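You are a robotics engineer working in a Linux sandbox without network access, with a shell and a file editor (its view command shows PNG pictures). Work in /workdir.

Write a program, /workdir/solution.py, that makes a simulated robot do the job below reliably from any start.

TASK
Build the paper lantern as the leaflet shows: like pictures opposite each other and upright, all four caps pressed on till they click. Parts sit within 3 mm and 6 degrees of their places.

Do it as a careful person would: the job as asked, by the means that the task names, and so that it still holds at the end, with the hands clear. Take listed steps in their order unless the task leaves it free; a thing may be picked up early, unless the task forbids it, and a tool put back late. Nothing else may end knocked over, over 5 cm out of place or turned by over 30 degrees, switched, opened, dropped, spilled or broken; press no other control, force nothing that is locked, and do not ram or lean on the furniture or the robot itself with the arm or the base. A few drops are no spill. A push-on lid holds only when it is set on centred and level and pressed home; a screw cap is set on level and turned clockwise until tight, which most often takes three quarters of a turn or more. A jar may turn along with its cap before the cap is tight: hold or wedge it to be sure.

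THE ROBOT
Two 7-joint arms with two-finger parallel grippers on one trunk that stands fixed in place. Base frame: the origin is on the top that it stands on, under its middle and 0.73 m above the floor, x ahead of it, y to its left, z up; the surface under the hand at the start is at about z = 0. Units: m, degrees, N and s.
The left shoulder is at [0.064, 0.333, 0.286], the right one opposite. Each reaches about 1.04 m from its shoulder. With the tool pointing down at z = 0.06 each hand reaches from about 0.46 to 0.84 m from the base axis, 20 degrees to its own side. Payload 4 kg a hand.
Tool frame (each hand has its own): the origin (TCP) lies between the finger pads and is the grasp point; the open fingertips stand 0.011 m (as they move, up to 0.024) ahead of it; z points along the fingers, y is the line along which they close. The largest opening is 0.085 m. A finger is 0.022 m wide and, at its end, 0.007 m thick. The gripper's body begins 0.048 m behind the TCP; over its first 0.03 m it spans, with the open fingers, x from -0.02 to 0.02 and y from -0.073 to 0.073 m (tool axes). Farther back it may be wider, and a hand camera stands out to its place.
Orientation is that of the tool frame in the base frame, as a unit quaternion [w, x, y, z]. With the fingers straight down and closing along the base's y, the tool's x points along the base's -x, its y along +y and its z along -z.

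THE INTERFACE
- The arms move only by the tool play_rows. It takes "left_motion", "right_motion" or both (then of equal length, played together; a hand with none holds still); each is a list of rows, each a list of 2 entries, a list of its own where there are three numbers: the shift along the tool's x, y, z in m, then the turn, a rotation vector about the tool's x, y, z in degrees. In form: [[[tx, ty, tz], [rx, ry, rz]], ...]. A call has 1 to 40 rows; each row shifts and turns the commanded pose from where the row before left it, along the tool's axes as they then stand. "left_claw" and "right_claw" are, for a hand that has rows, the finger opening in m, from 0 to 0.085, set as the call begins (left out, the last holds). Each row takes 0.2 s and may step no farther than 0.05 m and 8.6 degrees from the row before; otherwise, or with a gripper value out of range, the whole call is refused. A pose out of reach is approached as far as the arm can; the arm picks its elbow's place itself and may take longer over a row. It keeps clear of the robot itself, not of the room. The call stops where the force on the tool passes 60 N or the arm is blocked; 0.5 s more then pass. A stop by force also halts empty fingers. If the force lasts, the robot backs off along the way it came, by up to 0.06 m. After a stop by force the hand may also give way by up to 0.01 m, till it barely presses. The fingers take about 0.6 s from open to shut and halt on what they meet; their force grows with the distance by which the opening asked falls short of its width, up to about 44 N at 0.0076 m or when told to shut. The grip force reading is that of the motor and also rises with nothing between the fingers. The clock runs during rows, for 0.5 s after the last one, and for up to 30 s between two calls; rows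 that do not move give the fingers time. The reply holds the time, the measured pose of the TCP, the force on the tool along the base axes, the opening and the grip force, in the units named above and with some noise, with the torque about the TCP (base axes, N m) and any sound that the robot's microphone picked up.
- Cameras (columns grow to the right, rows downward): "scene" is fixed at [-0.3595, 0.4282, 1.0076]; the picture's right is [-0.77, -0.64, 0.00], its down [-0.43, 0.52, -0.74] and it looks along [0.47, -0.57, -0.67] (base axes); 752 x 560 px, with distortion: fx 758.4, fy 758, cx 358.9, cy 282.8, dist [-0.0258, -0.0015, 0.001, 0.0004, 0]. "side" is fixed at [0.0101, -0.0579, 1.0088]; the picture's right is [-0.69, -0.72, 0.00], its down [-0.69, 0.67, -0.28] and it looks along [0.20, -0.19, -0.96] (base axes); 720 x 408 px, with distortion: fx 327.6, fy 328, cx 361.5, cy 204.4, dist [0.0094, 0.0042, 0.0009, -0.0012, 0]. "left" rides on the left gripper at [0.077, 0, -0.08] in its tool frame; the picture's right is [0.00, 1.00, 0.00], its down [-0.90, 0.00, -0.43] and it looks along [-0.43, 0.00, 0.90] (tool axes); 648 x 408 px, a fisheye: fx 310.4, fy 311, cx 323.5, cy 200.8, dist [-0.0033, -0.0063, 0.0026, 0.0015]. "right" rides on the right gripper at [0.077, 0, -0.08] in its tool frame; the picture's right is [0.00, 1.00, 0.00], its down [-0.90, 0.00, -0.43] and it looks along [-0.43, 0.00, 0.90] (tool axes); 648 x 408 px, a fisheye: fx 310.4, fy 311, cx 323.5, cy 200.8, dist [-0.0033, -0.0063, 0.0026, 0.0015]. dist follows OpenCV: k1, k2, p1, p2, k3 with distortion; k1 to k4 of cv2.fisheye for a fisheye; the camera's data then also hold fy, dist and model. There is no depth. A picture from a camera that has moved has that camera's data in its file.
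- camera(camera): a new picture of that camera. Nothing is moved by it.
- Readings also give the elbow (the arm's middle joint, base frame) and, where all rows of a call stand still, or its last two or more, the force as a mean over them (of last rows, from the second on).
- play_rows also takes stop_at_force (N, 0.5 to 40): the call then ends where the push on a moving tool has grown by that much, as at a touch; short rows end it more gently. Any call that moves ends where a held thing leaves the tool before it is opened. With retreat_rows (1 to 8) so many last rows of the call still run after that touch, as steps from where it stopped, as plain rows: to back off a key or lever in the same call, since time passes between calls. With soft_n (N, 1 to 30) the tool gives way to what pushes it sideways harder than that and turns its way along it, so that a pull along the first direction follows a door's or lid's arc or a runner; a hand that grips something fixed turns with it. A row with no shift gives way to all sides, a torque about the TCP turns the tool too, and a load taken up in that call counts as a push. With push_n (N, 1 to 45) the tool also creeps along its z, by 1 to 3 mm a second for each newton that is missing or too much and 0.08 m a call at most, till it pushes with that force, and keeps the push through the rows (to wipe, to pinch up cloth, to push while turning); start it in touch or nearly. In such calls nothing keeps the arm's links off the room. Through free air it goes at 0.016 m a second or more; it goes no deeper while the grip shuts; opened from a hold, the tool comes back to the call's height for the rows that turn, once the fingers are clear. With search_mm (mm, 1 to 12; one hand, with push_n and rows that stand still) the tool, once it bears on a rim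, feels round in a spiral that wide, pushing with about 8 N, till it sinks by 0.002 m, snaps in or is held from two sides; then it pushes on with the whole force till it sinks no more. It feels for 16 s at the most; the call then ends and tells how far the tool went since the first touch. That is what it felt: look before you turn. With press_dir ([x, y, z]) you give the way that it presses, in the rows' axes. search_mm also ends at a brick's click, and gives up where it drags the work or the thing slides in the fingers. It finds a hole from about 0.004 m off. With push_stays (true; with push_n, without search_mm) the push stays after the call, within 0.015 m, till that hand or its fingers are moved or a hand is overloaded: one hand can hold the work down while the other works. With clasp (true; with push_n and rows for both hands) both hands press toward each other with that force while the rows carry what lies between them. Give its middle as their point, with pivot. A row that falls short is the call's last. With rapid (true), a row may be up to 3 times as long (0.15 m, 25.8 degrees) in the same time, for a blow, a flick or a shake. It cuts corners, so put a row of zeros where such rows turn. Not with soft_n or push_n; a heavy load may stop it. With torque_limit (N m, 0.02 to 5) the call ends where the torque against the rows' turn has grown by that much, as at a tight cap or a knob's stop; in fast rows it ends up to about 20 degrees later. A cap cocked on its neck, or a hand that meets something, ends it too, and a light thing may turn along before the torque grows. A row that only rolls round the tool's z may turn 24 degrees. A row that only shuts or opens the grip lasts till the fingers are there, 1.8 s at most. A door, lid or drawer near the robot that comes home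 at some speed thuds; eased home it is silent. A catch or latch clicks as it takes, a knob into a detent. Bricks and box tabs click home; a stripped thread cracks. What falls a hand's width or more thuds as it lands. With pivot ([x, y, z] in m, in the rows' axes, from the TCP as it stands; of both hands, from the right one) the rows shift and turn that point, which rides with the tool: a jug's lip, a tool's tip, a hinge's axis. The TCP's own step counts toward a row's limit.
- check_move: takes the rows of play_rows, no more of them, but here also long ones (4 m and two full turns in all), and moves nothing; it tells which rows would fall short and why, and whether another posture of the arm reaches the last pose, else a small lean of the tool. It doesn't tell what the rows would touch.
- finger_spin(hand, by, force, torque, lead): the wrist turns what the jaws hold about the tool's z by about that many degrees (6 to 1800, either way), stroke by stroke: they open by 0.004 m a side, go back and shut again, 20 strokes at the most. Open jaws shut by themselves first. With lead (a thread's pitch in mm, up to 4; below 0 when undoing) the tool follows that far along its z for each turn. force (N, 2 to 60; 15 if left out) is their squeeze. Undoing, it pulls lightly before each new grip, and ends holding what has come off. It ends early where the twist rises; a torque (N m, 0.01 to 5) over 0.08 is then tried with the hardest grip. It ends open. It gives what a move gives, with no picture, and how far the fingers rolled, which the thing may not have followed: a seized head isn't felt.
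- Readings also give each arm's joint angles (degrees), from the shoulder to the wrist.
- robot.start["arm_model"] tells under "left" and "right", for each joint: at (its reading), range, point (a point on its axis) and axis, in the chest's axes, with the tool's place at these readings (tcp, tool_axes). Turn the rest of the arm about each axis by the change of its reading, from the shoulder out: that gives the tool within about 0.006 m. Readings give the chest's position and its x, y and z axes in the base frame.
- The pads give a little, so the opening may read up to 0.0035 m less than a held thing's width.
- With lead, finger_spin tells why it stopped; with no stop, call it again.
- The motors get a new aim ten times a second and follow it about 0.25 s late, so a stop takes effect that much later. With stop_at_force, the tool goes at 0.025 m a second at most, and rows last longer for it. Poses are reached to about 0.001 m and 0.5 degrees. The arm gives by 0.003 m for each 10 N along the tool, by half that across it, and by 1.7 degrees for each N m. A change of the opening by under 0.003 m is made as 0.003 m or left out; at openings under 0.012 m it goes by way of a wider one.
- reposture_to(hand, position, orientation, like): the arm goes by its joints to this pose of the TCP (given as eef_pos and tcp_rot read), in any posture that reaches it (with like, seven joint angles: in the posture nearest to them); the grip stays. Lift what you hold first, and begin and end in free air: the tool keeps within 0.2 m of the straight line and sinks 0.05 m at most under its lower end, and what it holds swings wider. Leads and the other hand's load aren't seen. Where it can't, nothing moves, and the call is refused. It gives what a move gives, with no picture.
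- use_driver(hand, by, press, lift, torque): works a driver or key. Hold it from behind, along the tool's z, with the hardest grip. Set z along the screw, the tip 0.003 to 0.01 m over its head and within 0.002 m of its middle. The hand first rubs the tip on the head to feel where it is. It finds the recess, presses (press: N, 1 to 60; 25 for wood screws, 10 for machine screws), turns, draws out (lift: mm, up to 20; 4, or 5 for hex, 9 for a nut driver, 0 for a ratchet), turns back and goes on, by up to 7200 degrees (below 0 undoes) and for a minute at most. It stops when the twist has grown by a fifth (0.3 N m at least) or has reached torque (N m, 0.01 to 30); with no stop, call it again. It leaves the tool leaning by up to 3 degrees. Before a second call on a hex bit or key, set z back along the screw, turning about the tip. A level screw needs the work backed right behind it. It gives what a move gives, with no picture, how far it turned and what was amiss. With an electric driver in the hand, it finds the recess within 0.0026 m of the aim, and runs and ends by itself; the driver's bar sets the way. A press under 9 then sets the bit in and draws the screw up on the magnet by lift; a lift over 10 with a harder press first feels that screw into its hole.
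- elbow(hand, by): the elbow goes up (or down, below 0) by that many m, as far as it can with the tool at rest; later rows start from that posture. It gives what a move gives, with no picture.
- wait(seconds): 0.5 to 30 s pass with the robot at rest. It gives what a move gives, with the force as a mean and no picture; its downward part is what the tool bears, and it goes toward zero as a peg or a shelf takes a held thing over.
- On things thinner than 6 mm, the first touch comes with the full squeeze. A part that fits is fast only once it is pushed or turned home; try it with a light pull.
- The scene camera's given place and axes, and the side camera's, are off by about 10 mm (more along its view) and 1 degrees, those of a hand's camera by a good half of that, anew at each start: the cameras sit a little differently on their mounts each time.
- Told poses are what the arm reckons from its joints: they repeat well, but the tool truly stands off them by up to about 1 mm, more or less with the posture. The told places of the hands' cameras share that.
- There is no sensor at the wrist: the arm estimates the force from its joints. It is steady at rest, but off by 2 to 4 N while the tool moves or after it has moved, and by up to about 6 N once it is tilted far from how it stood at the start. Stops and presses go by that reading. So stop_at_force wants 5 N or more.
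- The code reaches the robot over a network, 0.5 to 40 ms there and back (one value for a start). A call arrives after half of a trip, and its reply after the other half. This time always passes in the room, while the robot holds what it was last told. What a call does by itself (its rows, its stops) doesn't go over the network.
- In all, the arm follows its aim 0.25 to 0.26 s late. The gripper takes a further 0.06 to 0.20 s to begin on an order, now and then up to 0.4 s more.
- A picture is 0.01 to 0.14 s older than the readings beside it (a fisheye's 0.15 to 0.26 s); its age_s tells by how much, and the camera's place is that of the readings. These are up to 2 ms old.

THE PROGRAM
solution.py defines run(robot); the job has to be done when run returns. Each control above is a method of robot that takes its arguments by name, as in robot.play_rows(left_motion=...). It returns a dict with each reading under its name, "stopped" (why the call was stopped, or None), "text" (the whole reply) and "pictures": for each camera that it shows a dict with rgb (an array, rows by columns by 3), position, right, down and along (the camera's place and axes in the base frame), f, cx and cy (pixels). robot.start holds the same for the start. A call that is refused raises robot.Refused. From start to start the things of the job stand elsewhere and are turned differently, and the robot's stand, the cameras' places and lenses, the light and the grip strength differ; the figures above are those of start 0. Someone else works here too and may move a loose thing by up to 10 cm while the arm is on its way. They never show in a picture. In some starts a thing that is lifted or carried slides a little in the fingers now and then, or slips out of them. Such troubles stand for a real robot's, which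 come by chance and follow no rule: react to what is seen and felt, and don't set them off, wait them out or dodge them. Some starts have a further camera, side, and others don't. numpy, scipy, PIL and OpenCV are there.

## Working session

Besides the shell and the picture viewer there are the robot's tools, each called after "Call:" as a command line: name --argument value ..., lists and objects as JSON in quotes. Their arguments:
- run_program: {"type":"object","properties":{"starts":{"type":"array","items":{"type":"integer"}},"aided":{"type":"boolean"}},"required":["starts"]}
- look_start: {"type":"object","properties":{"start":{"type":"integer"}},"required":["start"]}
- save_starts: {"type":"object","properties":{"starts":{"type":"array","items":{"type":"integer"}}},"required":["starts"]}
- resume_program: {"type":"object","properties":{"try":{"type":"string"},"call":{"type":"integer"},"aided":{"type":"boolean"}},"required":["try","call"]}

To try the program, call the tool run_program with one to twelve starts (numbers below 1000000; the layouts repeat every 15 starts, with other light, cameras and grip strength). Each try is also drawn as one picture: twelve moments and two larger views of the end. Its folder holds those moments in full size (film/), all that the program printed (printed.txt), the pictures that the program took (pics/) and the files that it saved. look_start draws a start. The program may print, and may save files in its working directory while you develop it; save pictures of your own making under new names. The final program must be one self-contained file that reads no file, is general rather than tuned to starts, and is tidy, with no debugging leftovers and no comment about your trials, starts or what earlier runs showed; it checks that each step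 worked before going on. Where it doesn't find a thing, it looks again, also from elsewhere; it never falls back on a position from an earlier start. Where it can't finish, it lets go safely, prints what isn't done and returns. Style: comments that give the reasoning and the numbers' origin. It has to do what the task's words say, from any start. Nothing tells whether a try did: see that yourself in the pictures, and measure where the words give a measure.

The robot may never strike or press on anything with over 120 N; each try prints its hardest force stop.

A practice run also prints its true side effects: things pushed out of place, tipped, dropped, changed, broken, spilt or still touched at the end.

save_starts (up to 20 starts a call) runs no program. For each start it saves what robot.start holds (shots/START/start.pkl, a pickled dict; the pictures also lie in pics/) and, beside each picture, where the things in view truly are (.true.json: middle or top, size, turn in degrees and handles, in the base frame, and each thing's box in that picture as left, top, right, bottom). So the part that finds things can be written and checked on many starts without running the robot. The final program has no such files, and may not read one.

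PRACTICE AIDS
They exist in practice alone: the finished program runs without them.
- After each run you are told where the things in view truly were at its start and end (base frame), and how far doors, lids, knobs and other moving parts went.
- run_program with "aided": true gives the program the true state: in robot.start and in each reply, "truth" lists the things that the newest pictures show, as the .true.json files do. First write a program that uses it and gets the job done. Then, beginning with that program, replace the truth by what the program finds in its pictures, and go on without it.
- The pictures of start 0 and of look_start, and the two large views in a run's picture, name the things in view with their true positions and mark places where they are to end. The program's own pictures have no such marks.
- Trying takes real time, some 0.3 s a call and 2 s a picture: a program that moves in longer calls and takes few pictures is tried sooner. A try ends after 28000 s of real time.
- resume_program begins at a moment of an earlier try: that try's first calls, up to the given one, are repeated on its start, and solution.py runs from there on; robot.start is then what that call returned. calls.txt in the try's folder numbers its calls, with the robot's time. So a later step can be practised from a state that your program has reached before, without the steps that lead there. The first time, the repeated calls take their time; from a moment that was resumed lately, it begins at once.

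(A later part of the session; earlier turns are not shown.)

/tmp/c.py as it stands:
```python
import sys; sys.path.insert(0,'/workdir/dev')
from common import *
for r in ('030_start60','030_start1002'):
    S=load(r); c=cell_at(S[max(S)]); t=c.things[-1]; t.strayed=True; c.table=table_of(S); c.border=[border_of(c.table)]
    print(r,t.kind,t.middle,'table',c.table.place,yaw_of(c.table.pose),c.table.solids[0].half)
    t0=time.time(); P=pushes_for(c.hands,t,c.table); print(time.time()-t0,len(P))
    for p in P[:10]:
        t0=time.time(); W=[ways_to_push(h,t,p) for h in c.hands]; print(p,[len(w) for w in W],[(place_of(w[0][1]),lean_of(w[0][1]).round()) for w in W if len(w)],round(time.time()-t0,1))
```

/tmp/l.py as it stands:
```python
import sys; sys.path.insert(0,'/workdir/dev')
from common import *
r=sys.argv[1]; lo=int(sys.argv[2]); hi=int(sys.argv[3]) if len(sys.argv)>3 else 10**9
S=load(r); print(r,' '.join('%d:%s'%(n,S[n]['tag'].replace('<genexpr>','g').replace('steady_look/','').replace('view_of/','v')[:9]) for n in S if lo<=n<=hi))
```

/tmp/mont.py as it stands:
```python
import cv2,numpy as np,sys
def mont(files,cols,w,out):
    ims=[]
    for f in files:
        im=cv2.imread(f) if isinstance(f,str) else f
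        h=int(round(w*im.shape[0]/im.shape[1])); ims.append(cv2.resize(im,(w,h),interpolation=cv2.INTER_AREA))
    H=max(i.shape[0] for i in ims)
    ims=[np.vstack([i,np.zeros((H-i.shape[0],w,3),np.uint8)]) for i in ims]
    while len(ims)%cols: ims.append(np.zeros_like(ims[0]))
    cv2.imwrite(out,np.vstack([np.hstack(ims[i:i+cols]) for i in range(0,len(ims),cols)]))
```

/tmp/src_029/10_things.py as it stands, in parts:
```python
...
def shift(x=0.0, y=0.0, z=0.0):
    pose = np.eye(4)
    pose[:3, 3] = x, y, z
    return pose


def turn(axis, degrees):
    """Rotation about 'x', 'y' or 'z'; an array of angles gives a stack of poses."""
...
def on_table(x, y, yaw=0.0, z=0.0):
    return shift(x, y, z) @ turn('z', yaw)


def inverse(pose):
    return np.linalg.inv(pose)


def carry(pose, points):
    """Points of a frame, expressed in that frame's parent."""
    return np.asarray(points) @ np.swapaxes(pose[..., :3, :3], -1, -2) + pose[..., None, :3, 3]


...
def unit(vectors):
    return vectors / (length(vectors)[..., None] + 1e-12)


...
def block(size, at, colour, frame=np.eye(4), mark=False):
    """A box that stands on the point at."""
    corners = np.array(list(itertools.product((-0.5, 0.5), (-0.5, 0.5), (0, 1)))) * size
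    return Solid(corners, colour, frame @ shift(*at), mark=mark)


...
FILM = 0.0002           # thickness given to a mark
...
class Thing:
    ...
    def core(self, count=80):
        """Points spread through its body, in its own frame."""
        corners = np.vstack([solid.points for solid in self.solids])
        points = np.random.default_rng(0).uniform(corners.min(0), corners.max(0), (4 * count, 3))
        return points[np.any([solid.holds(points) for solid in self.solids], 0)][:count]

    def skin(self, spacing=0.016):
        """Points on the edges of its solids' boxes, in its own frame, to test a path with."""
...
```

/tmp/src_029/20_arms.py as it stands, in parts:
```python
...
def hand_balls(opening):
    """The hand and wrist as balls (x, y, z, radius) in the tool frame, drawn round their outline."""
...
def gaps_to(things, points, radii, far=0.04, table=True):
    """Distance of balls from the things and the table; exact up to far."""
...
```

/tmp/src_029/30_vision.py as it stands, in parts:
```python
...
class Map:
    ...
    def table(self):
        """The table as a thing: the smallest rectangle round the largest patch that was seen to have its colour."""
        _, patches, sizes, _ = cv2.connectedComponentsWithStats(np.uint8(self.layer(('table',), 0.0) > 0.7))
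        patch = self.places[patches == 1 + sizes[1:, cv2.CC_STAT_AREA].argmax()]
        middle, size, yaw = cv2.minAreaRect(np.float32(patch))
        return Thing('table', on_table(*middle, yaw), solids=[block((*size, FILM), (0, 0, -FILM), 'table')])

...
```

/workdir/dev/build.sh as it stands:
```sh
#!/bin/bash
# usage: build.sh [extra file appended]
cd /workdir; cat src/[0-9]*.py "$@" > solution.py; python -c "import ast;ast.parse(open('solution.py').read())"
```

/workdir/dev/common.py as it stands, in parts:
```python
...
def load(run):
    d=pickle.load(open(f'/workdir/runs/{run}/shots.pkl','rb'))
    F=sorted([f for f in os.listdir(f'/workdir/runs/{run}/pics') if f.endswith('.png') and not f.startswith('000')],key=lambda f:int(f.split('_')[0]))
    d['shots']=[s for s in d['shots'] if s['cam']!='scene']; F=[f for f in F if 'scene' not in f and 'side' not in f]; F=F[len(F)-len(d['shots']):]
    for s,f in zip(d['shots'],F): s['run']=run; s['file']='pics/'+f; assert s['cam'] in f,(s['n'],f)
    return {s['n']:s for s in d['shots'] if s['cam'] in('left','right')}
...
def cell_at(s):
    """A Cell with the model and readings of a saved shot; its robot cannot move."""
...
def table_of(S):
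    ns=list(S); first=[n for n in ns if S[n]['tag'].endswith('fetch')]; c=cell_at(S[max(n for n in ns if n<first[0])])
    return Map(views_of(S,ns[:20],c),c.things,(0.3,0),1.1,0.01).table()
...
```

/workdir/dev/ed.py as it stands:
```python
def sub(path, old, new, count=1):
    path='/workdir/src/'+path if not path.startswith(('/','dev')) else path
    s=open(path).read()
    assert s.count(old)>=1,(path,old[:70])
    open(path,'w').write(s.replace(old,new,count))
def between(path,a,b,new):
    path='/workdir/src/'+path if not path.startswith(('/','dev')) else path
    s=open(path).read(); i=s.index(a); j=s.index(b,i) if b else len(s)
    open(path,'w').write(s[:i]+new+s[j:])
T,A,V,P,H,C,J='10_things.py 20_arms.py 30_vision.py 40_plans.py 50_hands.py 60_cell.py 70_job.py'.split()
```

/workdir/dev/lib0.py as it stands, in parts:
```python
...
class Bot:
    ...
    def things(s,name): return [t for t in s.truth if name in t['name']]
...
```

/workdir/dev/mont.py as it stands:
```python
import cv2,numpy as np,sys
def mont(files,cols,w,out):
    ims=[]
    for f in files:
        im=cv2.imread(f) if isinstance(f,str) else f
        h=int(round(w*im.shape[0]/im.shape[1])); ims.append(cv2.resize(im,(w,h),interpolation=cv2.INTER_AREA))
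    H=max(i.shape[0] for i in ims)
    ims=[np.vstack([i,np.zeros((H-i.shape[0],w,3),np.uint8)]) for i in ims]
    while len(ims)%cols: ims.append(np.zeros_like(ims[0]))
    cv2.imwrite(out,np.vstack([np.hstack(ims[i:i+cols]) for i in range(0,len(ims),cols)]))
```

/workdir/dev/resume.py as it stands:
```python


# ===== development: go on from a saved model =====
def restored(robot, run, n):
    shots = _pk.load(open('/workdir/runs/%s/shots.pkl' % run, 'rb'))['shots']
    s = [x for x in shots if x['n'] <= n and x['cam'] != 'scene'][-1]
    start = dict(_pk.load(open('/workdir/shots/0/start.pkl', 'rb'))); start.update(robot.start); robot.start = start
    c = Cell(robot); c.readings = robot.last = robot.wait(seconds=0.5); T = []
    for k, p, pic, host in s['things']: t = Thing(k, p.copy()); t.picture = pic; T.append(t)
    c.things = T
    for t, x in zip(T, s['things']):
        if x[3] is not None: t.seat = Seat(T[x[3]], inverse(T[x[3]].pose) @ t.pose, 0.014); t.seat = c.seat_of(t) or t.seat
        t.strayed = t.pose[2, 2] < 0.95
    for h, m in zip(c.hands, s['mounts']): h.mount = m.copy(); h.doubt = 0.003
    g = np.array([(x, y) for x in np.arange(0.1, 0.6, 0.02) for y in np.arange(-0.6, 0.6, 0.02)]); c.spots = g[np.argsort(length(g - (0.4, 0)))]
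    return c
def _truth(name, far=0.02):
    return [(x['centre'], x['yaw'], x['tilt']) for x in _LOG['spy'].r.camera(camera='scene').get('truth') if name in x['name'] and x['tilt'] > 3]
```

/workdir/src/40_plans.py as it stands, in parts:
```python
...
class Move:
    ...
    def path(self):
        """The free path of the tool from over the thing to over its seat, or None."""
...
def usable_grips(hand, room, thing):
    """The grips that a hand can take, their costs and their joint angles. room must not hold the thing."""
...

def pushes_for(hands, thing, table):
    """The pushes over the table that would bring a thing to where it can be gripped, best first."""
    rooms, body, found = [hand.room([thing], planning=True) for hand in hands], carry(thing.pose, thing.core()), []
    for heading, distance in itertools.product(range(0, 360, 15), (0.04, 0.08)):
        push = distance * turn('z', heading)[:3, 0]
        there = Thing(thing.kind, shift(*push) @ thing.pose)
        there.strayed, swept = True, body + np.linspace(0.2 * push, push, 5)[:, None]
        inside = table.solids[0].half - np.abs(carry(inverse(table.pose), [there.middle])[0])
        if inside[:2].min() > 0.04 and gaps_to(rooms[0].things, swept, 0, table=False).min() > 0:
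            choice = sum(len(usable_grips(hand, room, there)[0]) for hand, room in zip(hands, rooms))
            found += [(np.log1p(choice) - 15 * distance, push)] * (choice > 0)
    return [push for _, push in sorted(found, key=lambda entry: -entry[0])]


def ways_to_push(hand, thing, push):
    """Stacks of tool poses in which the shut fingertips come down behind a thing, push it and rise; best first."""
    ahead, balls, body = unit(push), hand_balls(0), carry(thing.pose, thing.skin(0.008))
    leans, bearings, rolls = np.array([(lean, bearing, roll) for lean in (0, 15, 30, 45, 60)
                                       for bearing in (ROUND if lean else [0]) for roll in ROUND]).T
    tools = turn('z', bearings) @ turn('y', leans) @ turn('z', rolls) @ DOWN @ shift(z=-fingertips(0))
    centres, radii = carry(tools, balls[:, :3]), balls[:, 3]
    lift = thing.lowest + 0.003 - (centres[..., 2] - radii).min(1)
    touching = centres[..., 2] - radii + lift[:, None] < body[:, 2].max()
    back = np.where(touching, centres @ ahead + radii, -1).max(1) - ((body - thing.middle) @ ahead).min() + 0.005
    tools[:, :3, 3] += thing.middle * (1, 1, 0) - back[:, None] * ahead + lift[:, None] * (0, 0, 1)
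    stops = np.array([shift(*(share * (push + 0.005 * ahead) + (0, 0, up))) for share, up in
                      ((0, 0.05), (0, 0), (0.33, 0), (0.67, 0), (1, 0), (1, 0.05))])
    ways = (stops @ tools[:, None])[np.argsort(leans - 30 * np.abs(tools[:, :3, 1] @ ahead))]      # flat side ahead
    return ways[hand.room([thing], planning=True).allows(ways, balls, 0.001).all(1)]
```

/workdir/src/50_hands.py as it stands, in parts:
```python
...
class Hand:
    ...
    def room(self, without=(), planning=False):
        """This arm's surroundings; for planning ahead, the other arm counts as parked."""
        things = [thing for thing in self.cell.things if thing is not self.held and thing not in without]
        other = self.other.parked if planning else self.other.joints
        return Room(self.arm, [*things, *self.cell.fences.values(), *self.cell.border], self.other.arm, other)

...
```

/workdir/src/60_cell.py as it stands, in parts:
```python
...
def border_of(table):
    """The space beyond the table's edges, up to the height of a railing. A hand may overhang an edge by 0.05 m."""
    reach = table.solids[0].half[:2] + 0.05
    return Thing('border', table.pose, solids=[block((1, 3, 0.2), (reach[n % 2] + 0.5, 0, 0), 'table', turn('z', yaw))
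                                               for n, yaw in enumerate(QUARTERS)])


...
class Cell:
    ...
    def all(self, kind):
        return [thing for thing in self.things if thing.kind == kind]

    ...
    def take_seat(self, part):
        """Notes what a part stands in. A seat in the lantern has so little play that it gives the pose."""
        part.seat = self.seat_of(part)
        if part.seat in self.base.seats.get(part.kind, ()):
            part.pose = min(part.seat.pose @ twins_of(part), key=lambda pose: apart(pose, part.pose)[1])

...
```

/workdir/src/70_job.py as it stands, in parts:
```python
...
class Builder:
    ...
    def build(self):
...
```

```bash
cd /workdir; cat dev/exp3.py; cat dev/common.py | head -70; tail -5 runs/030_start1002/calls.txt; grep -n "MOVE\|NOTE\|Going\|Cannot" runs/030_start1002/printed.txt | tail -8;  grep -n "MOVE\|NOTE\|Going\|Cannot" runs/030_start60/printed.txt | tail -8; python /tmp/l.py 030_start1002 900 | tail -8; python /tmp/l.py 030_start60 600 | tail -8
```

```text
def _run(robot):
    cell = restored(robot, '024_start3', 190); hand = cell.hands[1]
    part = [p for p in cell.all('panel') if p.strayed][0]
    options = []
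    for sx, top, flip in itertools.product((1, -1), (0, 1), (0, 180)):
        c = place_of(part.pose @ shift(sx * 0.052, 0, 0.13 * top)); d = unit(part.pose[:3, :3] @ (sx, 0, 2 * top - 1)); p = c - 0.018 * d
        tool = on_table(p[0], p[1], np.degrees(np.arctan2(d[1], d[0])) + flip, fingertips(0.058) - 0.0003) @ DOWN
        room = hand.room([part]); q = room.arm.solve(shift(z=0.012) @ tool)
        options.append((min(room.arm.slack(q) / 1000, float(room.clearance(q, hand_balls(0.072)))), sx, top, flip, tool))
    for o in options: print(o[:4])
    tool = max(options, key=lambda o: o[0])[-1]
    hand.go(shift(z=0.05) @ tool, 0.07)
    hand.settle(shift(z=0.003) @ tool); hand.play([STILL] * 3, 0.066); hand.settle(tool); hand.steady_look()
    print('before', hand.reading('opening'), hand.reading('contact_force'), _truth('panel'))
    for op in (0.060, 0.056, 0.052):
        hand.play([STILL] * 3, op); print('pinch', op, hand.reading('opening'), hand.reading('grasp_force'), hand.reading('contact_force'), _truth('panel'))
        if hand.reading('grasp_force') > 10: break
    for k in range(3):
        hand.play(rows_through([hand.tool, shift(z=0.012) @ hand.tool])); print('lift', hand.reading('opening'), hand.reading('grasp_force'), _truth('panel'))
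    hand.steady_look()
    hand.play([STILL] * 3, 0); print('shut', hand.reading('opening'), hand.reading('grasp_force'), _truth('panel'))
    hand.play([STILL] * 10); print('later', hand.reading('opening'), hand.reading('grasp_force'), _truth('panel'))
import sys,pickle,json,glob,time,os; sys.path.insert(0,'/workdir'); sys.path.insert(0,'/workdir/dev')
from solution import *
from mont import mont
np.set_printoptions(precision=3,suppress=True,linewidth=200)
NAMES={'lantern base':'base','battery candle':'candle','grooved post':'post','toadstool panel':'panel','fir panel':'panel','crown frame':'crown','post cap':'cap','panel rack':'panel rack','paper lantern leaflet':'leaflet'}
def truth_things(L,racks=True):
    T=[]
    for t in L:
        k=NAMES.get(t['name'])
        if not k: continue
        c=t['centre']; th=Thing(k,on_table(c[0],c[1],t['yaw'],c[2]-t['size'][2]/2 if k in('post','panel') or c[2]>0.04 and k!='leaflet' else 0))
        if k=='panel': th.picture=t['name'].split()[0]
        T.append(th)
    P=[t for t in T if t.kind=='post']
    if racks and len(P)==4:
        xy=np.array([p.place[:2] for p in P]); d=np.linalg.svd(xy-xy.mean(0))[2][0]
        T.append(Thing('post rack',on_table(*xy.mean(0),np.degrees(np.arctan2(d[1],d[0])))))
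    return T
def seat_up(T):
    for t in T:
        R=[r for r in T if r.kind==t.kind+' rack']
        if R: t.seat=Seat(R[0],inverse(R[0].pose)@t.pose,SEATS[R[0].kind][t.kind][1])
    return T
def layout(s):
    seen={}
    files=[f for ss in range(s%15,60,15) for f in glob.glob(f'/workdir/shots/{ss}/pics/*.true.json')]
    L=[t for f in files for t in json.load(open(f))['things']]
    for f in glob.glob('/workdir/dev/extra_truth/%d_*.json'%(s%15)): L+=json.load(open(f))
    for t in L:
        if not any(k[0]==t['name'] and np.linalg.norm(np.array(k[1])-t['centre'])<0.01 for k in seen): seen[(t['name'],tuple(t['centre']))]=t
    return truth_things(list(seen.values()))
def draw(view,things,scale=2,im=None,col=(255,0,255)):
    if im is None: im=cv2.resize(view.rgb,None,fx=scale,fy=scale,interpolation=cv2.INTER_CUBIC)[:,:,::-1].copy()
    for th in things:
        for s in th.solids:
            P=carry(th.pose,s.points); eye=place_of(view.pose); d=unit(P.mean(0)-eye); a=unit(np.cross(d,[0.3,0.5,0.8])); b=np.cross(d,a)
            r=P-eye; z=r@d
            if z.min()<=0.001: continue
            h=ConvexHull(np.c_[r@a/z,r@b/z]).vertices
            for i,j in zip(h,np.roll(h,1)):
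                uv=view.pixels(np.linspace(P[i],P[j],8)); cv2.polylines(im,[np.int32(((uv+.5)*scale-.5)*16)],False,col,1,cv2.LINE_AA,4)
    return im
_m=pickle.load(open('/workdir/shots/0/start.pkl','rb'))
ARMS={k:Arm(_m['arm_model'][k],np.array(_m['chest position'])) for k in('left','right')}
class FakeHand:
    def __init__(s): s.mount=np.eye(4); s.doubt=0.007
def tool_of(st,h):
    w,x,y,z=st[h+'_tcp_rot']; T=shift(*st[h+'_eef_pos']); T[:3,:3]=Rotation.from_quat([x,y,z,w]).as_matrix(); return T
def mkview(d,hands):
    h=d['cam']; st=d['state']; B=[]
    for k,a in ARMS.items():
        hb=hand_balls(st[k+'_opening']); p,r=a.balls(np.array(st[k+'_joint angles'])*a.signs,hb); p[:len(hb)]=carry(tool_of(st,k),hb[:,:3])
        B+=[np.c_[p,r],np.c_[np.linspace(a.foot,a.shoulder,8),np.full(8,0.05)]]
    for a,b,r in Room.MAST: B.append(np.c_[np.linspace(a,b,25),np.full(25,r)])
    return View(d,hands[h],np.vstack(B))
def classim(v):
    C={'table':(255,128,0),'brown':(0,0,255),'orange':(0,200,255),'wood':(0,255,0),'white':(255,0,255)}
    im=sum(v.colour(k)[...,None]/255*np.array(c) for k,c in C.items())
    return np.uint8(np.clip(im,0,255)*(0.3+0.7*v.clear[...,None]/255))
def full_layout(s):
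    T=layout(s)
    if not any(t.kind=='panel rack' for t in T):
        P=[t for t in T if t.kind=='panel']; c=np.mean([p.place for p in P],0); T.append(Thing('panel rack',on_table(c[0],c[1],yaw_of(P[0].pose))))
    return seat_up(T)
PARK={'left':np.array([70,5,0,75,0,100,0.]),'right':np.array([-70,5,0,75,0,100,0.])}

class PlanHand:
    def __init__(s,side,T): s.side=side; s.arm=ARMS[side]; s.T=T; s.held=None; s.avoids=lambda t:False
    def room(s,without=(),planning=True):
        o='left' if s.side=='right' else 'right'; P={'left':np.array([75,5,0,75,0,100,0.]),'right':np.array([-75,5,0,75,0,100,0.])}
897 1271.0 s check_move
898 1273.6 s play_rows
899 1277.2 s reposture_to
900 1280.8 s reposture_to
901 1280.9 s camera
131:MOVE [647] t=853 left cap [ 0.014 -0.236 -0.   ] to base cost 117 lean 30/30 cpu 19.8
139:MOVE [710] t=954 left cap [ 0.189 -0.409  0.   ] to base cost 31 lean 15/15 cpu 1.5
142:NOTE dropping cap at [ 0.276 -0.317  0.24 ] call 731
144:NOTE lies [([0.185, -0.325, 0.011], 116)]
145:Going on after this: the cap slipped out of the left hand
414:MOVE [773] t=1083 right cap [ 0.276 -0.559 -0.   ] to base cost 19 lean 0/0 cpu 6.6
422:MOVE [835] t=1165 left cap [ 0.236 -0.241  0.   ] to base cost 12 lean 0/0 cpu 16.8
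430:Cannot finish: neither arm can bring the cap to its place
144:Going on after this: no free path for the left hand
145:MOVE [758] t=1017 right cap [ 0.17  -0.351  0.   ] to base cost 77 lean 30/30 cpu 1.8
148:NOTE dropping cap at [ 0.184 -0.171  0.255] call 779
150:NOTE lies [([0.171, -0.184, 0.011], 87)]
151:Going on after this: the cap slipped out of the right hand
373:MOVE [817] t=1128 left cap [ 0.058 -0.068  0.   ] to base cost 31 lean 15/15 cpu 6.5
381:Going on after this: every way with the cap has failed once
382:Cannot finish: neither arm can bring the cap to its place
030_start1002 
030_start60 600:look_at_h 604:look_at_h 617:check_par 621:view_of 625:fetch 640:look_at_h 644:look_at_h 657:check_par 661:view_of 694:fetch 709:look_at_h 713:look_at_h 726:check_par 733:view_of 764:fetch 777:look_at_h 790:view_of 797:view_of 801:view_of 805:view_of 809:view_of 813:view_of 817:view_of 821:fetch 836:look_at_h 840:look_at_h 853:check_par 857:view_of
```

```bash
cd /workdir; cat /tmp/l.py; sed -n 70,110p dev/common.py; python /tmp/l.py 030_start1002 830 950;  tail -3 runs/030_start60/calls.txt; sed -n 422,432p runs/030_start1002/printed.txt | cut -c1-200; sed -n 373,383p runs/030_start60/printed.txt | cut -c1-250
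```

```text
import sys; sys.path.insert(0,'/workdir/dev')
from common import *
r=sys.argv[1]; lo=int(sys.argv[2]); hi=int(sys.argv[3]) if len(sys.argv)>3 else 10**9
S=load(r); print(r,' '.join('%d:%s'%(n,S[n]['tag'].replace('<genexpr>','g').replace('steady_look/','').replace('view_of/','v')[:9]) for n in S if lo<=n<=hi))
        o='left' if s.side=='right' else 'right'; P={'left':np.array([75,5,0,75,0,100,0.]),'right':np.array([-75,5,0,75,0,100,0.])}
        return Room(s.arm,[t for t in s.T if t not in without],ARMS[o],P[o])
def load(run):
    d=pickle.load(open(f'/workdir/runs/{run}/shots.pkl','rb'))
    F=sorted([f for f in os.listdir(f'/workdir/runs/{run}/pics') if f.endswith('.png') and not f.startswith('000')],key=lambda f:int(f.split('_')[0]))
    d['shots']=[s for s in d['shots'] if s['cam']!='scene']; F=[f for f in F if 'scene' not in f and 'side' not in f]; F=F[len(F)-len(d['shots']):]
    for s,f in zip(d['shots'],F): s['run']=run; s['file']='pics/'+f; assert s['cam'] in f,(s['n'],f)
    return {s['n']:s for s in d['shots'] if s['cam'] in('left','right')}
def shot(s):
    H={k:FakeHand() for k in('left','right')}
    for k,m in zip(H,s['mounts']): H[k].mount=m.copy(); H[k].doubt=0.003
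    d=dict(s); d['rgb']=cv2.imread(f"/workdir/runs/{s['run']}/{s['file']}")[:,:,::-1].copy()
    T=[]
    for k,p,pic,host in s['things']: t=Thing(k,p.copy()); t.picture=pic; T.append(t)
    for t,x in zip(T,s['things']):
        if x[3] is not None: t.seat=Seat(T[x[3]],inverse(T[x[3]].pose)@t.pose,0.014)
    return mkview(d,H),T
def dots(view,group,things,im,scale=2):
    p,n,c=outline(view,group,things)
    if len(p):
        off,st=edges(view,p,n,c,3); met=((st>0.2)&(np.abs(off)<1.3)).any(1)
        for uv,m in zip(view.pixels(p),met): cv2.circle(im,tuple(np.int32((uv+.5)*scale-.5).tolist()),1,(0,255,0) if m else (0,0,255),-1)
    return im
def cell_at(s):
    """A Cell with the model and readings of a saved shot; its robot cannot move."""
    class R: pass
    r=R(); r.start=dict(_m); r.start.update(s['state']); r.Refused=RuntimeError
    c=Cell(r); v,T=shot(s); c.things=T
    for h,m,k in zip(c.hands,s['mounts'],s['held']):
        h.mount=m.copy(); h.doubt=0.003
        if k is not None: h.held=T[k]; h.grip=inverse(T[k].pose)@h.tool
    for t in T:
        if t.host is not None: t.seat=c.seat_of(t) or t.seat
        t.strayed=t.pose[2,2]<0.95
    g=np.array([(x,y) for x in np.arange(0.1,0.6,0.02) for y in np.arange(-0.6,0.6,0.02)]); c.spots=g[np.argsort(length(g-(0.4,0)))]
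    return c
def views_of(S,ns,c):
    H={h.side:h for h in c.hands}; V=[]
    for n in ns:
        d=dict(S[n]); d['rgb']=cv2.imread(f"/workdir/runs/{d['run']}/{d['file']}")[:,:,::-1].copy(); V.append(mkview(d,H))
    return V
030_start1002 844:fetch 856:look_at_h 860:look_at_h 868:check_par 875:view_of
878 1214.8 s reposture_to
879 1218.4 s reposture_to
880 1218.5 s camera
MOVE [835] t=1165 left cap [ 0.236 -0.241  0.   ] to base cost 12 lean 0/0 cpu 16.8
    [844] fetch cap(1) 0.88 by [0.6 0.  0. ] 0.0 err [ 0.6 -1.  -0. ] 0.3 t0 
    [856] look_at_held cap(1) 0.95 by [ 0.4 -0.   0.8] 0.1 err [ 1.2  0.2 -0.1] 0.2 t1 
    [860] look_at_held cap(1) 0.93 by [ 0.  -0.   0.2] 0.0 err [ 0.6 -0.1 -0. ] -0.4 t1 
    [860] look_at_held base(13) 0.72 by [0.9 0.4 0. ] 0.1 err [ 1.1 -0.4  0.1] -0.4 t0 
    [875] check_part base(14) 0.76 by [-0.1  0.4  0. ] 0.2 err [ 1.  -0.   0.1] -0.2 t0 
    [875] check_part cap(1) 0.79 by [ 0.  -0.1  0. ] 30.0 err [ 0.5 -0.3 -2. ] -0.2 t0 
  [888] t=1260.2 play_rows  ['heard: snap'] [0.3802, -0.2304, 0.2147] F [-0.1, 0.2, 16.0] 0.0 28.9
Cannot finish: neither arm can bring the cap to its place
Not done: put in 1 cap
END lantern base [0.365, -0.311, 0.013] -145.0 0
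MOVE [817] t=1128 left cap [ 0.058 -0.068  0.   ] to base cost 31 lean 15/15 cpu 6.5
    [821] fetch cap(1) 0.82 by [ 0.1 -1.6  0. ] 0.0 err [-0.6 -0.3 -0. ] 0.1 t0 
    [836] look_at_held cap(1) 0.28 by [0. 0. 0.] 0.0 err [ 0.5  0.4 -0. ] -0.2 t0 
    [840] look_at_held cap(1) 0.83 by [-0.1  0.   0. ] 0.0 err [ 0.3  0.8 -0.6] -0.2 t1 
    [840] look_at_held base(13) 0.65 by [-0.2 -0.2  0. ] 0.0 err [-0.5 -0.5  0.1] 0.6 t0 
    [857] check_part base(14) 0.77 by [0.2 1.  0. ] 0.2 err [-0.2  0.5  0.1] 0.4 t0 
    [857] check_part cap(1) 0.84 by [-0.3 -0.9  1.6] 0.5 err [ 0.3  0.4 -0.4] 0.4 t0 
  [869] t=1194.1 play_rows  ['heard: snap'] [0.3006, -0.111, 0.2141] F [-0.7, -1.5, 11.7] 0.0 15.2
Going on after this: every way with the cap has failed once
Cannot finish: neither arm can bring the cap to its place
Not done: put in 1 cap
```

```bash
cd /workdir; python - <<'E'
import sys; sys.path.insert(0,'dev')
from ed import *
between(P,'def pushes_for(','def ways_to_push(','''def pushes_for(hands, thing, table):
    """The pushes over the table that would bring a thing to where it can be gripped, best first."""
    rooms, body, found = [hand.room([thing], planning=True) for hand in hands], carry(thing.pose, thing.core()), []
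    least = min(0, gaps_to(rooms[0].things, body, 0, table=False).min()) - 0.002      # it may slide along a wall
    for heading, distance in itertools.product(range(0, 360, 15), (0.04, 0.08)):
        push = distance * turn('z', heading)[:3, 0]
        there = Thing(thing.kind, shift(*push) @ thing.pose)
        swept = body + np.linspace(0, push, 6)[:, None]
        inside = table.solids[0].half - np.abs(carry(inverse(table.pose), [there.middle])[0])
        if inside[:2].min() > 0.04 and gaps_to(rooms[0].things, swept, 0, table=False).min() > least:
            choice = sum(len(usable_grips(hand, room, there)[0]) for hand, room in zip(hands, rooms))
            found += [(np.log1p(choice) - 15 * distance, push)] * (choice > 0)
    return [push for _, push in sorted(found, key=lambda entry: -entry[0])]


''')
sub(P,'''    leans, bearings, rolls = np.array([(lean, bearing, roll) for lean in (0, 15, 30, 45, 60)
                                       for bearing in (ROUND if lean else [0]) for roll in ROUND]).T
''','''    leans, bearings, rolls, aside = np.array(
        [(lean, bearing, roll, aside) for lean in (0, 15, 30, 45, 60) for bearing in (ROUND if lean else [0])
         for roll in ROUND for aside in (0, -0.006, 0.006)]).T
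''')
sub(P,'''    tools[:, :3, 3] += thing.middle * (1, 1, 0) - back[:, None] * ahead + lift[:, None] * (0, 0, 1)
''','''    tools[:, :3, 3] += thing.middle * (1, 1, 0) + np.c_[-back, aside, lift] @ turn('z', heading)[:3, :3].T
''')
sub(P,'''    ahead, balls, body = unit(push), hand_balls(0), carry(thing.pose, thing.skin(0.008))
''','''    ahead, heading = unit(push), np.degrees(np.arctan2(push[1], push[0]))
    balls, body = hand_balls(0), carry(thing.pose, thing.skin(0.008))
''')
sub(P,'''    ways = (stops @ tools[:, None])[np.argsort(leans - 30 * np.abs(tools[:, :3, 1] @ ahead))]      # flat side ahead
''','''    costs = leans + 3000 * np.abs(aside) - 30 * np.abs(tools[:, :3, 1] @ ahead)     # best with the flat side ahead
    ways = (stops @ tools[:, None])[np.argsort(costs)]
''')
E
dev/build.sh; OPENBLAS_NUM_THREADS=1 python /tmp/c.py | cut -c1-200
```

```text
030_start60 cap [ 0.174 -0.182  0.011] table [ 0.325 -0.25   0.   ] 90.0 [0.7   0.365 0.   ]
4.877271413803101 5
[-0.057  0.057  0.   ] [0, 0] [] 4.4
[-0.069  0.04   0.   ] [0, 0] [] 4.0
[-0.077  0.021  0.   ] [0, 0] [] 3.5
[-0.04   0.069  0.   ] [0, 0] [] 3.7
[-0.08  0.    0.  ] [0, 0] [] 3.5
030_start1002 cap [ 0.187 -0.326  0.013] table [ 0.408 -0.233  0.   ] 45.0 [0.371 0.7   0.   ]
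9.400253057479858 8
[0.021 0.077 0.   ] [0, 0] [] 2.3
[0.   0.08 0.  ] [2, 1] [(array([ 0.191, -0.355,  0.029]), np.float64(15.0)), (array([ 0.19 , -0.367,  0.028]), np.float64(45.0))] 2.3
[-0.021  0.077  0.   ] [4, 15] [(array([ 0.195, -0.359,  0.029]), np.float64(15.0)), (array([ 0.203, -0.365,  0.027]), np.float64(45.0))] 2.3
[-0.04   0.069  0.   ] [0, 27] [(array([ 0.209, -0.363,  0.024]), np.float64(45.0))] 2.4
[0.04  0.069 0.   ] [0, 0] [] 2.2
[-0.   -0.08  0.  ] [2, 2] [(array([ 0.191, -0.291,  0.029]), np.float64(15.0)), (array([ 0.187, -0.281,  0.025]), np.float64(60.0))] 2.3
[ 0.021 -0.077  0.   ] [3, 0] [(array([ 0.176, -0.289,  0.029]), np.float64(15.0))] 2.0
[ 0.04  -0.069  0.   ] [0, 0] [] 1.7
```

```bash
cd /workdir; cat > /tmp/c3.py <<'E'
import sys; sys.path.insert(0,'/workdir/dev')
from common import *
S=load('030_start60'); c=cell_at(S[max(S)]); t=c.things[-1]; t.strayed=True; c.table=table_of(S); c.border=[border_of(c.table)]
rooms=[h.room([t],planning=True) for h in c.hands]; body=carry(t.pose,t.core())
print(gaps_to(rooms[0].things, body, 0, table=False).min())
for hd in list(range(105,136,15))+list(range(255,301,15)):
  for d in (0.04,0.08):
    push=d*turn('z',hd)[:3,0]; there=Thing('cap',shift(*push)@t.pose); sw=body+np.linspace(0,push,6)[:,None]
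    a=[len(usable_grips(h,r,there)[0]) for h,r in zip(c.hands,rooms)]; there.strayed=True
    b=[len(usable_grips(h,r,there)[0]) for h,r in zip(c.hands,rooms)]
    print(hd,d,round(gaps_to(rooms[0].things,sw,0,table=False).min(),4),a,b,[len(ways_to_push(h,t,push)) for h in c.hands])
E
OPENBLAS_NUM_THREADS=1 python /tmp/c3.py
```

```text
-0.0002088520037512448
105 0.04 -0.0056 [0, 0] [0, 0] [0, 0]
105 0.08 -0.0056 [2, 0] [23, 13] [0, 0]
120 0.04 -0.0002 [0, 0] [2, 0] [0, 0]
120 0.08 -0.0002 [2, 0] [31, 21] [0, 0]
135 0.04 -0.0002 [0, 0] [6, 0] [0, 0]
135 0.08 -0.0002 [3, 0] [21, 4] [0, 0]
255 0.04 -0.0002 [0, 0] [0, 0] [0, 0]
255 0.08 -0.0002 [0, 0] [0, 0] [0, 0]
270 0.04 -0.0002 [0, 0] [0, 0] [0, 0]
270 0.08 -0.0002 [0, 0] [0, 0] [0, 0]
285 0.04 -0.0002 [0, 0] [0, 0] [0, 0]
285 0.08 -0.0002 [0, 0] [0, 0] [0, 0]
300 0.04 -0.004 [0, 0] [0, 0] [3, 0]
300 0.08 -0.0077 [0, 0] [0, 0] [0, 0]
```

```bash
cd /workdir; python - <<'E'
import sys; sys.path.insert(0,'dev')
from ed import *
sub(P,'''    leans, bearings, rolls, aside = np.array(
        [(lean, bearing, roll, aside) for lean in (0, 15, 30, 45, 60) for bearing in (ROUND if lean else [0])
         for roll in ROUND for aside in (0, -0.006, 0.006)]).T
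''','''    leans, bearings, rolls = np.array([(lean, bearing, roll) for lean in (0, 15, 30, 45, 60)
                                       for bearing in (ROUND if lean else [0]) for roll in ROUND]).T
''')
sub(P,'''    tools[:, :3, 3] += thing.middle * (1, 1, 0) + np.c_[-back, aside, lift] @ turn('z', heading)[:3, :3].T
''','''    tools[:, :3, 3] += thing.middle * (1, 1, 0) - back[:, None] * ahead + lift[:, None] * (0, 0, 1)
''')
sub(P,'''    ahead, heading = unit(push), np.degrees(np.arctan2(push[1], push[0]))
    balls, body = hand_balls(0), carry(thing.pose, thing.skin(0.008))
''','''    ahead, balls, body = unit(push), hand_balls(0), carry(thing.pose, thing.skin(0.008))
''')
sub(P,'''    costs = leans + 3000 * np.abs(aside) - 30 * np.abs(tools[:, :3, 1] @ ahead)     # best with the flat side ahead
    ways = (stops @ tools[:, None])[np.argsort(costs)]
''','''    ways = (stops @ tools[:, None])[np.argsort(leans - 30 * np.abs(tools[:, :3, 1] @ ahead))]      # flat side ahead
''')
E
sed -n 110,140p dev/common.py
cat > dev/exp4.py <<'E'


def _run(robot):
    cell = restored(robot, '030_start1002', 875)
    cell.table = Thing('table', on_table(0.408, -0.233, 45), solids=[block((0.742, 1.4, FILM), (0, 0, 0), 'table')]); cell.border = [border_of(cell.table)]
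    for t in cell.things:
        if t.host is cell.base: cell.take_seat(t); t.built_in = t.kind != 'cap'
    b = Builder(cell)
    for cap in [c for c in cell.all('cap') if c.host is cell.base][:-1]: cap.built_in = True; b.clicked.append(cap)
    print([(t.kind, t.place, t.built_in) for t in cell.all('cap')])
    print(b.build())
E
dev/build.sh dev/trace.py dev/resume.py dev/exp4.py; grep -n "def table" -A22 src/30_vision.py
```

```text
    return V
def table_of(S):
    ns=list(S); first=[n for n in ns if S[n]['tag'].endswith('fetch')]; c=cell_at(S[max(n for n in ns if n<first[0])])
    return Map(views_of(S,ns[:20],c),c.things,(0.3,0),1.1,0.01).table()
def plain_views(run,lo,hi,c):
    """Views of a run without trace: the arm is reckoned from the camera's pose."""
    V=[]
    for f in sorted(glob.glob(f'/workdir/runs/{run}/pics/*.json'),key=lambda f:int(os.path.basename(f).split('_')[0])):
        n,side=os.path.basename(f)[:-5].split('_')[:2]
        if lo<=int(n)<=hi and side in('left','right'):
            d=json.load(open(f)); d['rgb']=cv2.imread(f[:-5]+'.png')[:,:,::-1].copy(); h=[h for h in c.hands if h.side==side][0]
            cam=shift(*d['position']); cam[:3,:3]=np.array([d['right'],d['down'],d['along']]).T
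            rel=shift(0.077,0,-0.08); a=np.radians(25.5); rel[:3,:3]=np.array([[0,1,0],[-np.cos(a),0,-np.sin(a)],[-np.sin(a),0,np.cos(a)]]).T
            tool=cam@inverse(rel); B=[]
            for x in c.hands:
                hb=hand_balls(0.085); p,r=x.arm.balls(x.arm.solve(tool) if x is h else x.parked,hb); B+=[np.c_[p,r],np.c_[np.linspace(x.arm.foot,x.arm.shoulder,8),np.full(8,0.05)]]
            for a,b,r in Room.MAST: B.append(np.c_[np.linspace(a,b,25),np.full(25,r)])
            v=View(d,h,np.vstack(B)); v.n=int(n); V.append(v)
    return V
351:    def table(self):
352-        """The table as a thing: the smallest rectangle round the largest patch that was seen to have its colour."""
353-        _, patches, sizes, _ = cv2.connectedComponentsWithStats(np.uint8(self.layer(('table',), 0.0) > 0.7))
354-        patch = self.places[patches == 1 + sizes[1:, cv2.CC_STAT_AREA].argmax()]
355-        middle, size, yaw = cv2.minAreaRect(np.float32(patch))
356-        return Thing('table', on_table(*middle, yaw), solids=[block((*size, FILM), (0, 0, -FILM), 'table')])
357-
358-    def bare_spots(self):
359-        """Places with only table within 0.07 m, those nearest to the middle of the map first."""
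360-        size = 2 * round(0.07 / self.cell) + 1
361-        spots = self.places[cv2.blur(self.layer('table', 0.0), (size, size)) > 0.7]
362-        return spots[np.argsort(length(spots - self.places.mean((0, 1))))]
363-
364-    def candidates(self, group, count):
365-        """Best poses for a group of things that is modelled at the origin, with their scores.
366-
367-        A cut through a solid has the solid's colour from every side, so cuts at a few heights
368-        make the pattern; a band of table round it tells a thing from a part of a larger one.
369-        """
370-        pieces = [(thing, solid) for thing, solid in pieces_of(group) if solid.colour != 'flame' and not solid.mark]
371-        corners = [carry(thing.pose, solid.points) for thing, solid in pieces]
372-        size = int(length(np.vstack(corners)[:, :2]).max() / self.cell) + 8
373-        fine = np.stack(np.meshgrid(*[(np.arange(-3 * size - 1, 3 * size + 2)) * self.cell / 3] * 2), -1)
```

Call:
resume_program --try "030_start1002" --call 875 --aided true

```text
start 1002: the program ran to its end; ended at 1841 s after 346 calls; force stops 0; side effects: none; picture: runs/031_start1002/film.png
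truly, at the start (base frame, m): lantern base middle [0.365, -0.311, 0.013], turned -145.0 degrees; battery candle middle [0.244, -0.467, 0.036], turned 170.0 degrees; grooved post middle [0.51, -0.366, 0.095], turned -39.0 degrees; grooved post middle [0.549, -0.397, 0.095], turned 51.0 degrees; grooved post middle [0.588, -0.429, 0.095], turned -39.0 degrees; grooved post middle [0.627, -0.46, 0.095], turned -129.0 degrees; toadstool panel middle [0.073, -0.155, 0.071], turned -45.0 degrees; fir panel middle [0.104, -0.123, 0.071], turned -45.0 degrees; toadstool panel middle [0.168, -0.059, 0.071], turned -45.0 degrees; fir panel middle [0.136, -0.091, 0.071], turned -45.0 degrees; crown frame middle [0.498, -0.623, 0.006], turned 58.0 degrees; post cap middle [0.014, -0.235, 0.011], turned -78.0 degrees; post cap middle [0.236, -0.24, 0.011], turned 60.0 degrees; post cap middle [0.189, -0.408, 0.011], turned 144.0 degrees; post cap middle [0.276, -0.557, 0.011], turned 78.0 degrees; paper lantern leaflet middle [0.61, -0.157, 0.133], turned -32.0 degrees
truly, at the end (base frame, m): lantern base middle [0.365, -0.311, 0.013], turned -145.0 degrees; battery candle middle [0.366, -0.311, 0.052], turned -156.0 degrees; grooved post middle [0.284, -0.297, 0.097], turned -55.0 degrees; grooved post middle [0.351, -0.392, 0.097], turned 36.0 degrees; grooved post middle [0.446, -0.325, 0.097], turned 125.0 degrees; grooved post middle [0.38, -0.23, 0.097], turned -145.0 degrees; toadstool panel middle [0.332, -0.264, 0.091], turned 35.0 degrees; fir panel middle [0.413, -0.277, 0.091], turned 125.0 degrees; toadstool panel middle [0.398, -0.358, 0.091], turned -145.0 degrees; fir panel middle [0.317, -0.344, 0.091], turned -55.0 degrees; crown frame middle [0.365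, -0.31, 0.163], turned -55.0 degrees; post cap middle [0.351, -0.392, 0.18], turned -73.0 degrees; post cap middle [0.38, -0.23, 0.182], turned 35.0 degrees; post cap middle [0.284, -0.297, 0.18], turned 51.0 degrees; post cap middle [0.446, -0.325, 0.18], turned 113.0 degrees; post rack middle [0.567, -0.413, 0.012], turned -40.0 degrees
```

```bash
cd /workdir; grep -v "try_at\|^END" runs/031_start1002/printed.txt | cut -c1-220 | head -70; grep -n shove runs/031_start1002/log.txt | cut -c1-220
```

```text
[('cap', array([ 0.381, -0.231,  0.169]), True), ('cap', array([ 0.447, -0.326,  0.169]), True), ('cap', array([ 0.351, -0.392,  0.169]), False), ('cap', array([ 0.195, -0.326,  0.016]), False)]
Going on after this: a cap did not click
    [36] review post rack(1) 0.78 by [ 0. -0.  0.] 0.1 
    [36] review base(14) 0.74 by [-0.8  0.4  0. ] 0.5 err [0.3 0.  0.1] 0.1 t0 
    [36] review cap(1) 0.77 by [-0.3 -0.   0. ] 30.0 err [-0.1  0.2  0. ] 0.1 t0 
Going on after this: a cap did not click
    [66] review post rack(1) 0.78 by [-0.   0.1  0. ] 0.1 
    [66] review base(14) 0.76 by [ 0.  -0.2  0. ] 0.0 err [ 0.3 -0.2  0.1] 0.2 t0 
    [66] review cap(1) 0.91 by [-0.4  0.   0. ] 0.0 err [-0.1 -1.  -0. ] 0.2 t0 
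Going on after this: the cap lay awkwardly and had to be pushed aside
    [108] on_crown cap(1) 0.38 by [242.2  23.3 167.2] 121.0 err [-16.5  22.8  -0. ] 0.2 t0 
    [108] find cap(1) 0.58 by [-290.6   -6.1 -168.9] 54.8 err [-2.  -0.3  0. ] 0.0 t116 
    [108] find cap(1) 0.68 by [-0.4  0.7  2.6] 1.8 err [-2.4  0.4  2.6] 0.2 t116 
    [108] find cap(1) 0.37 by [-2.2  1.1 -2.6] 179.8 err [-4.6  1.5  0. ] 0.0 t116 
    [108] find cap(1) 0.52 by [ 2.3 -0.9 -4.6] 1.9 err [-2.3  0.6 -4.6] -0.1 t116 
    [108] find cap(1) 0.58 by [ 1.6 -0.6  4.6] 120.8 err [-0.7 -0.   0. ] 0.1 t116 
    [108] find cap(1) 0.61 by [ 0.  -0.1 -0.5] 1.2 err [-0.7 -0.1 -0.5] 0.4 t116 
    [108] find cap(1) 0.50 by [-1.9 -2.   0.5] 46.0 err [-2.6 -2.1  0. ] 0.3 t116 
    [108] find cap(1) 0.52 by [ 0.  -0.1 -0.1] 0.5 err [-2.6 -2.2 -0.1] -0.5 t116 
    [108] find cap(1) 0.55 by [1.2 5.1 0.1] 44.8 err [-1.4  2.9  0. ] 0.4 t116 
    [108] find cap(1) 0.56 by [-1.1 -0.9 -3.1] 0.8 err [-2.5  1.9 -3.1] -0.3 t116 
    [108] find cap(1) 0.50 by [-0.2 -2.5  3.1] 45.8 err [-2.7 -0.6 -0. ] -0.5 t116 
    [108] find cap(1) 0.54 by [ 1.  -0.9 -2.9] 1.6 err [-1.7 -1.5 -2.9] 0.4 t116 
    [108] find cap(1) 0.62 by [-2.8  2.5  2.9] 43.7 err [-4.5  1.1  0. ] 0.1 t116 
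    [108] find cap(1) 0.68 by [ 0.  -0.1 -0.5] 0.6 err [-4.4  0.9 -0.5] -0.4 t116 
    [108] find cap(1) 0.47 by [2.5 0.3 0.5] 45.4 err [-1.9  1.3  0. ] -0.0 t116 
    [108] find cap(1) 0.51 by [ 0.3  0.1 -1.7] 2.1 err [-1.6  1.3 -1.7] -0.4 t116 
    [108] find cap(1) 0.46 by [ 1.  -1.7  1.7] 44.0 err [-0.6 -0.3  0. ] -0.5 t116 
    [108] find cap(1) 0.50 by [-0.   0.  -0.4] 0.5 err [-0.6 -0.3 -0.4] -0.4 t116 
    [108] find cap(1) 0.54 by [-2.   2.1  0.4] 45.0 err [-2.7  1.8  0. ] -0.4 t116 
    [108] find cap(1) 0.55 by [ 0.1 -0.2 -0.3] 0.9 err [-2.6  1.6 -0.3] 0.2 t116 
    [108] find cap(1) 0.51 by [ 0.3 -3.6  0.3] 71.5 err [-2.4 -2.   0. ] -0.3 t116 
    [108] find cap(1) 0.49 by [0.1 0.1 1.4] 26.8 err [-2.2 -1.9  1.4] 0.3 t116 
    [108] find cap(1) 0.57 by [ 0.1  1.2 -1.4] 51.4 err [-2.1 -0.6  0. ] 0.5 t116 
    [108] find cap(1) 0.61 by [0.4 1.3 0.2] 25.2 err [-1.8  0.6  0.2] -0.2 t116 
    [108] find cap(1) 0.48 by [-1.4 -1.  -0.2] 49.9 err [-3.1 -0.3  0. ] 0.4 t116 
    [108] find cap(1) 0.42 by [ 1.6 -1.9 -1. ] 29.0 err [-1.5 -2.2 -1. ] 0.1 t116 
    [108] find cap(1) 0.60 by [-1.8  1.9  1. ] 52.5 err [-3.3 -0.3  0. ] 0.3 t116 
    [108] find cap(1) 0.55 by [0.2 0.4 1.2] 28.4 err [-3.1  0.2  1.2] -0.1 t116 
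    [108] find cap(1) 0.47 by [ 0.6  1.6 -1.2] 53.4 err [-2.5  1.7  0. ] -0.4 t116 
    [108] find cap(1) 0.47 by [ 0.3 -1.   1.3] 29.1 err [-2.2  0.8  1.3] 0.3 t116 
    [108] find cap(1) 0.52 by [ 2.5 -0.4 -1.3] 53.5 err [0.3 0.3 0. ] -0.4 t116 
    [108] find cap(1) 0.43 by [-1.7 -1.5 -2.5] 27.8 err [-1.4 -1.2 -2.5] 0.4 t116 
    [108] find cap(1) 0.48 by [-0.8  2.8  2.5] 52.7 err [-2.1  1.6  0. ] -0.4 t116 
    [108] find cap(1) 0.53 by [0.1 0.2 1.4] 27.5 err [-2.   1.8  1.4] 0.5 t116 
    [108] find cap(1) 0.71 by [ 0.4 -0.6 -1.4] 50.5 err [-1.6  1.2  0. ] 0.5 t116 
    [108] find cap(1) 0.76 by [-0.6  0.2  1.3] 28.8 err [-2.3  1.4  1.3] -0.3 t116 
    [108] find cap(1) 0.37 by [-2.4  0.  -1.3] 97.1 err [-4.7  1.4  0. ] 0.0 t116 
    [108] find cap(1) 0.39 by [ 0.7 -2.8 -3.3] 29.3 err [-3.9 -1.3 -3.3] 0.1 t116 
    [108] find cap(1) 0.37 by [-0.8  2.8  3.3] 93.6 err [-4.7  1.5  0. ] 0.0 t116 
    [108] find cap(1) 0.58 by [ 3.  -1.8 -1.9] 30.0 err [-1.7 -0.3 -1.9] -0.2 t116 
    [108] find cap(1) 0.38 by [-2.9  1.8  1.9] 93.5 err [-4.6  1.5  0. ] 0.0 t116 
    [108] find cap(1) 0.50 by [ 3.1 -1.4 -3.2] 30.9 err [-1.5  0.1 -3.1] 0.2 t116 
    [108] find cap(1) 0.37 by [-3.1  1.4  3.2] 94.0 err [-4.6  1.5  0. ] 0.0 t116 
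    [108] find cap(1) 0.53 by [ 2.6 -0.6  1.9] 30.9 err [-2.   0.9  1.9] -0.2 t116 
    [108] find cap(1) 0.24 by [235.7  44.  167.7] 129.5 err [ -5.6 -32.6  -2. ] -0.1 t0 
    [108] find cap(1) 0.25 by [-1.6  3.5 -3.6] 1.6 err [ -7.2 -29.1  -5.6] -0.2 t0 
    [108] find cap(1) 0.20 by [-1.9  1.3  3.6] 178.7 err [ -9.1 -27.8  -2. ] 0.0 t0 
    [108] find cap(1) 0.20 by [ 1.  -1.1 -4.3] 1.8 err [ -8.1 -28.8  -6.3] 0.3 t0 
    [108] find cap(1) 0.19 by [-0.9  1.1  4.3] 118.8 err [ -9.  -27.7  -2. ] 0.3 t0 
    [108] find cap(1) 0.21 by [ 0.2  0.1 -0.6] 0.9 err [ -8.8 -27.6  -2.6] 0.0 t0 
    [108] find cap(1) 0.18 by [-1.3 -3.4  0.6] 44.7 err [-10.1 -31.1  -2. ] -0.3 t0 
    [108] find cap(1) 0.22 by [ 0.5 -0.1 -3. ] 0.2 err [ -9.6 -31.1  -5. ] -0.2 t0 
    [108] find cap(1) 0.19 by [0.6 5.  3. ] 45.3 err [ -8.9 -26.1  -2. ] 0.1 t0 
    [108] find cap(1) 0.18 by [ 0.5  0.9 -1.3] 0.8 err [ -8.4 -25.2  -3.3] 0.2 t0 
    [108] find cap(1) 0.18 by [ 2.  -7.4  1.3] 44.4 err [ -6.4 -32.6  -2. ] -0.5 t0 
    [108] find cap(1) 0.24 by [ 0.1  0.4 -3.7] 1.1 err [ -6.3 -32.2  -5.7] 0.4 t0 
    [108] find cap(1) 0.17 by [-2.   5.9  3.7] 46.4 err [ -8.2 -26.4  -2. ] -0.2 t0 
    [108] find cap(1) 0.21 by [ 3.   0.  -5.4] 0.2 err [ -5.3 -26.3  -7.4] -0.3 t0 
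    [108] find cap(1) 0.24 by [-2.1 -0.7  5.4] 43.9 err [ -7.4 -27.   -2. ] -0.4 t0 
69:88 1377.1 r command<feel<shove 11 [-19. -31.  35.]  -> [0.2028, -0.365, 0.0263] lean 44.9 yaw -172.1 F [-0.1, 0.9, 0.3] op 0.0 31.3 q [-34, 50, 11, 128, -25, 51, -111] 
70:89 1381.1 r command<feel<shove 17 [10.1 61.3 57.4]  -> [0.181, -0.2829, 0.0265] lean 44.8 yaw -172.6 F [0.3, 0.9, 1.7] op 0.0 31.4 q [-29, 50, 4, 140, -37, 38, -108] 
71:90 1382.4 r command<straight<shove 4 [ 17.8  30.5 -35.4]  -> [0.1812, -0.2831, 0.0771] lean 44.8 yaw -172.6 F [1.2, -0.1, 0.9] op 0.0 31.2 q [-27, 39, 7, 140, -31, 47, -116] 
```

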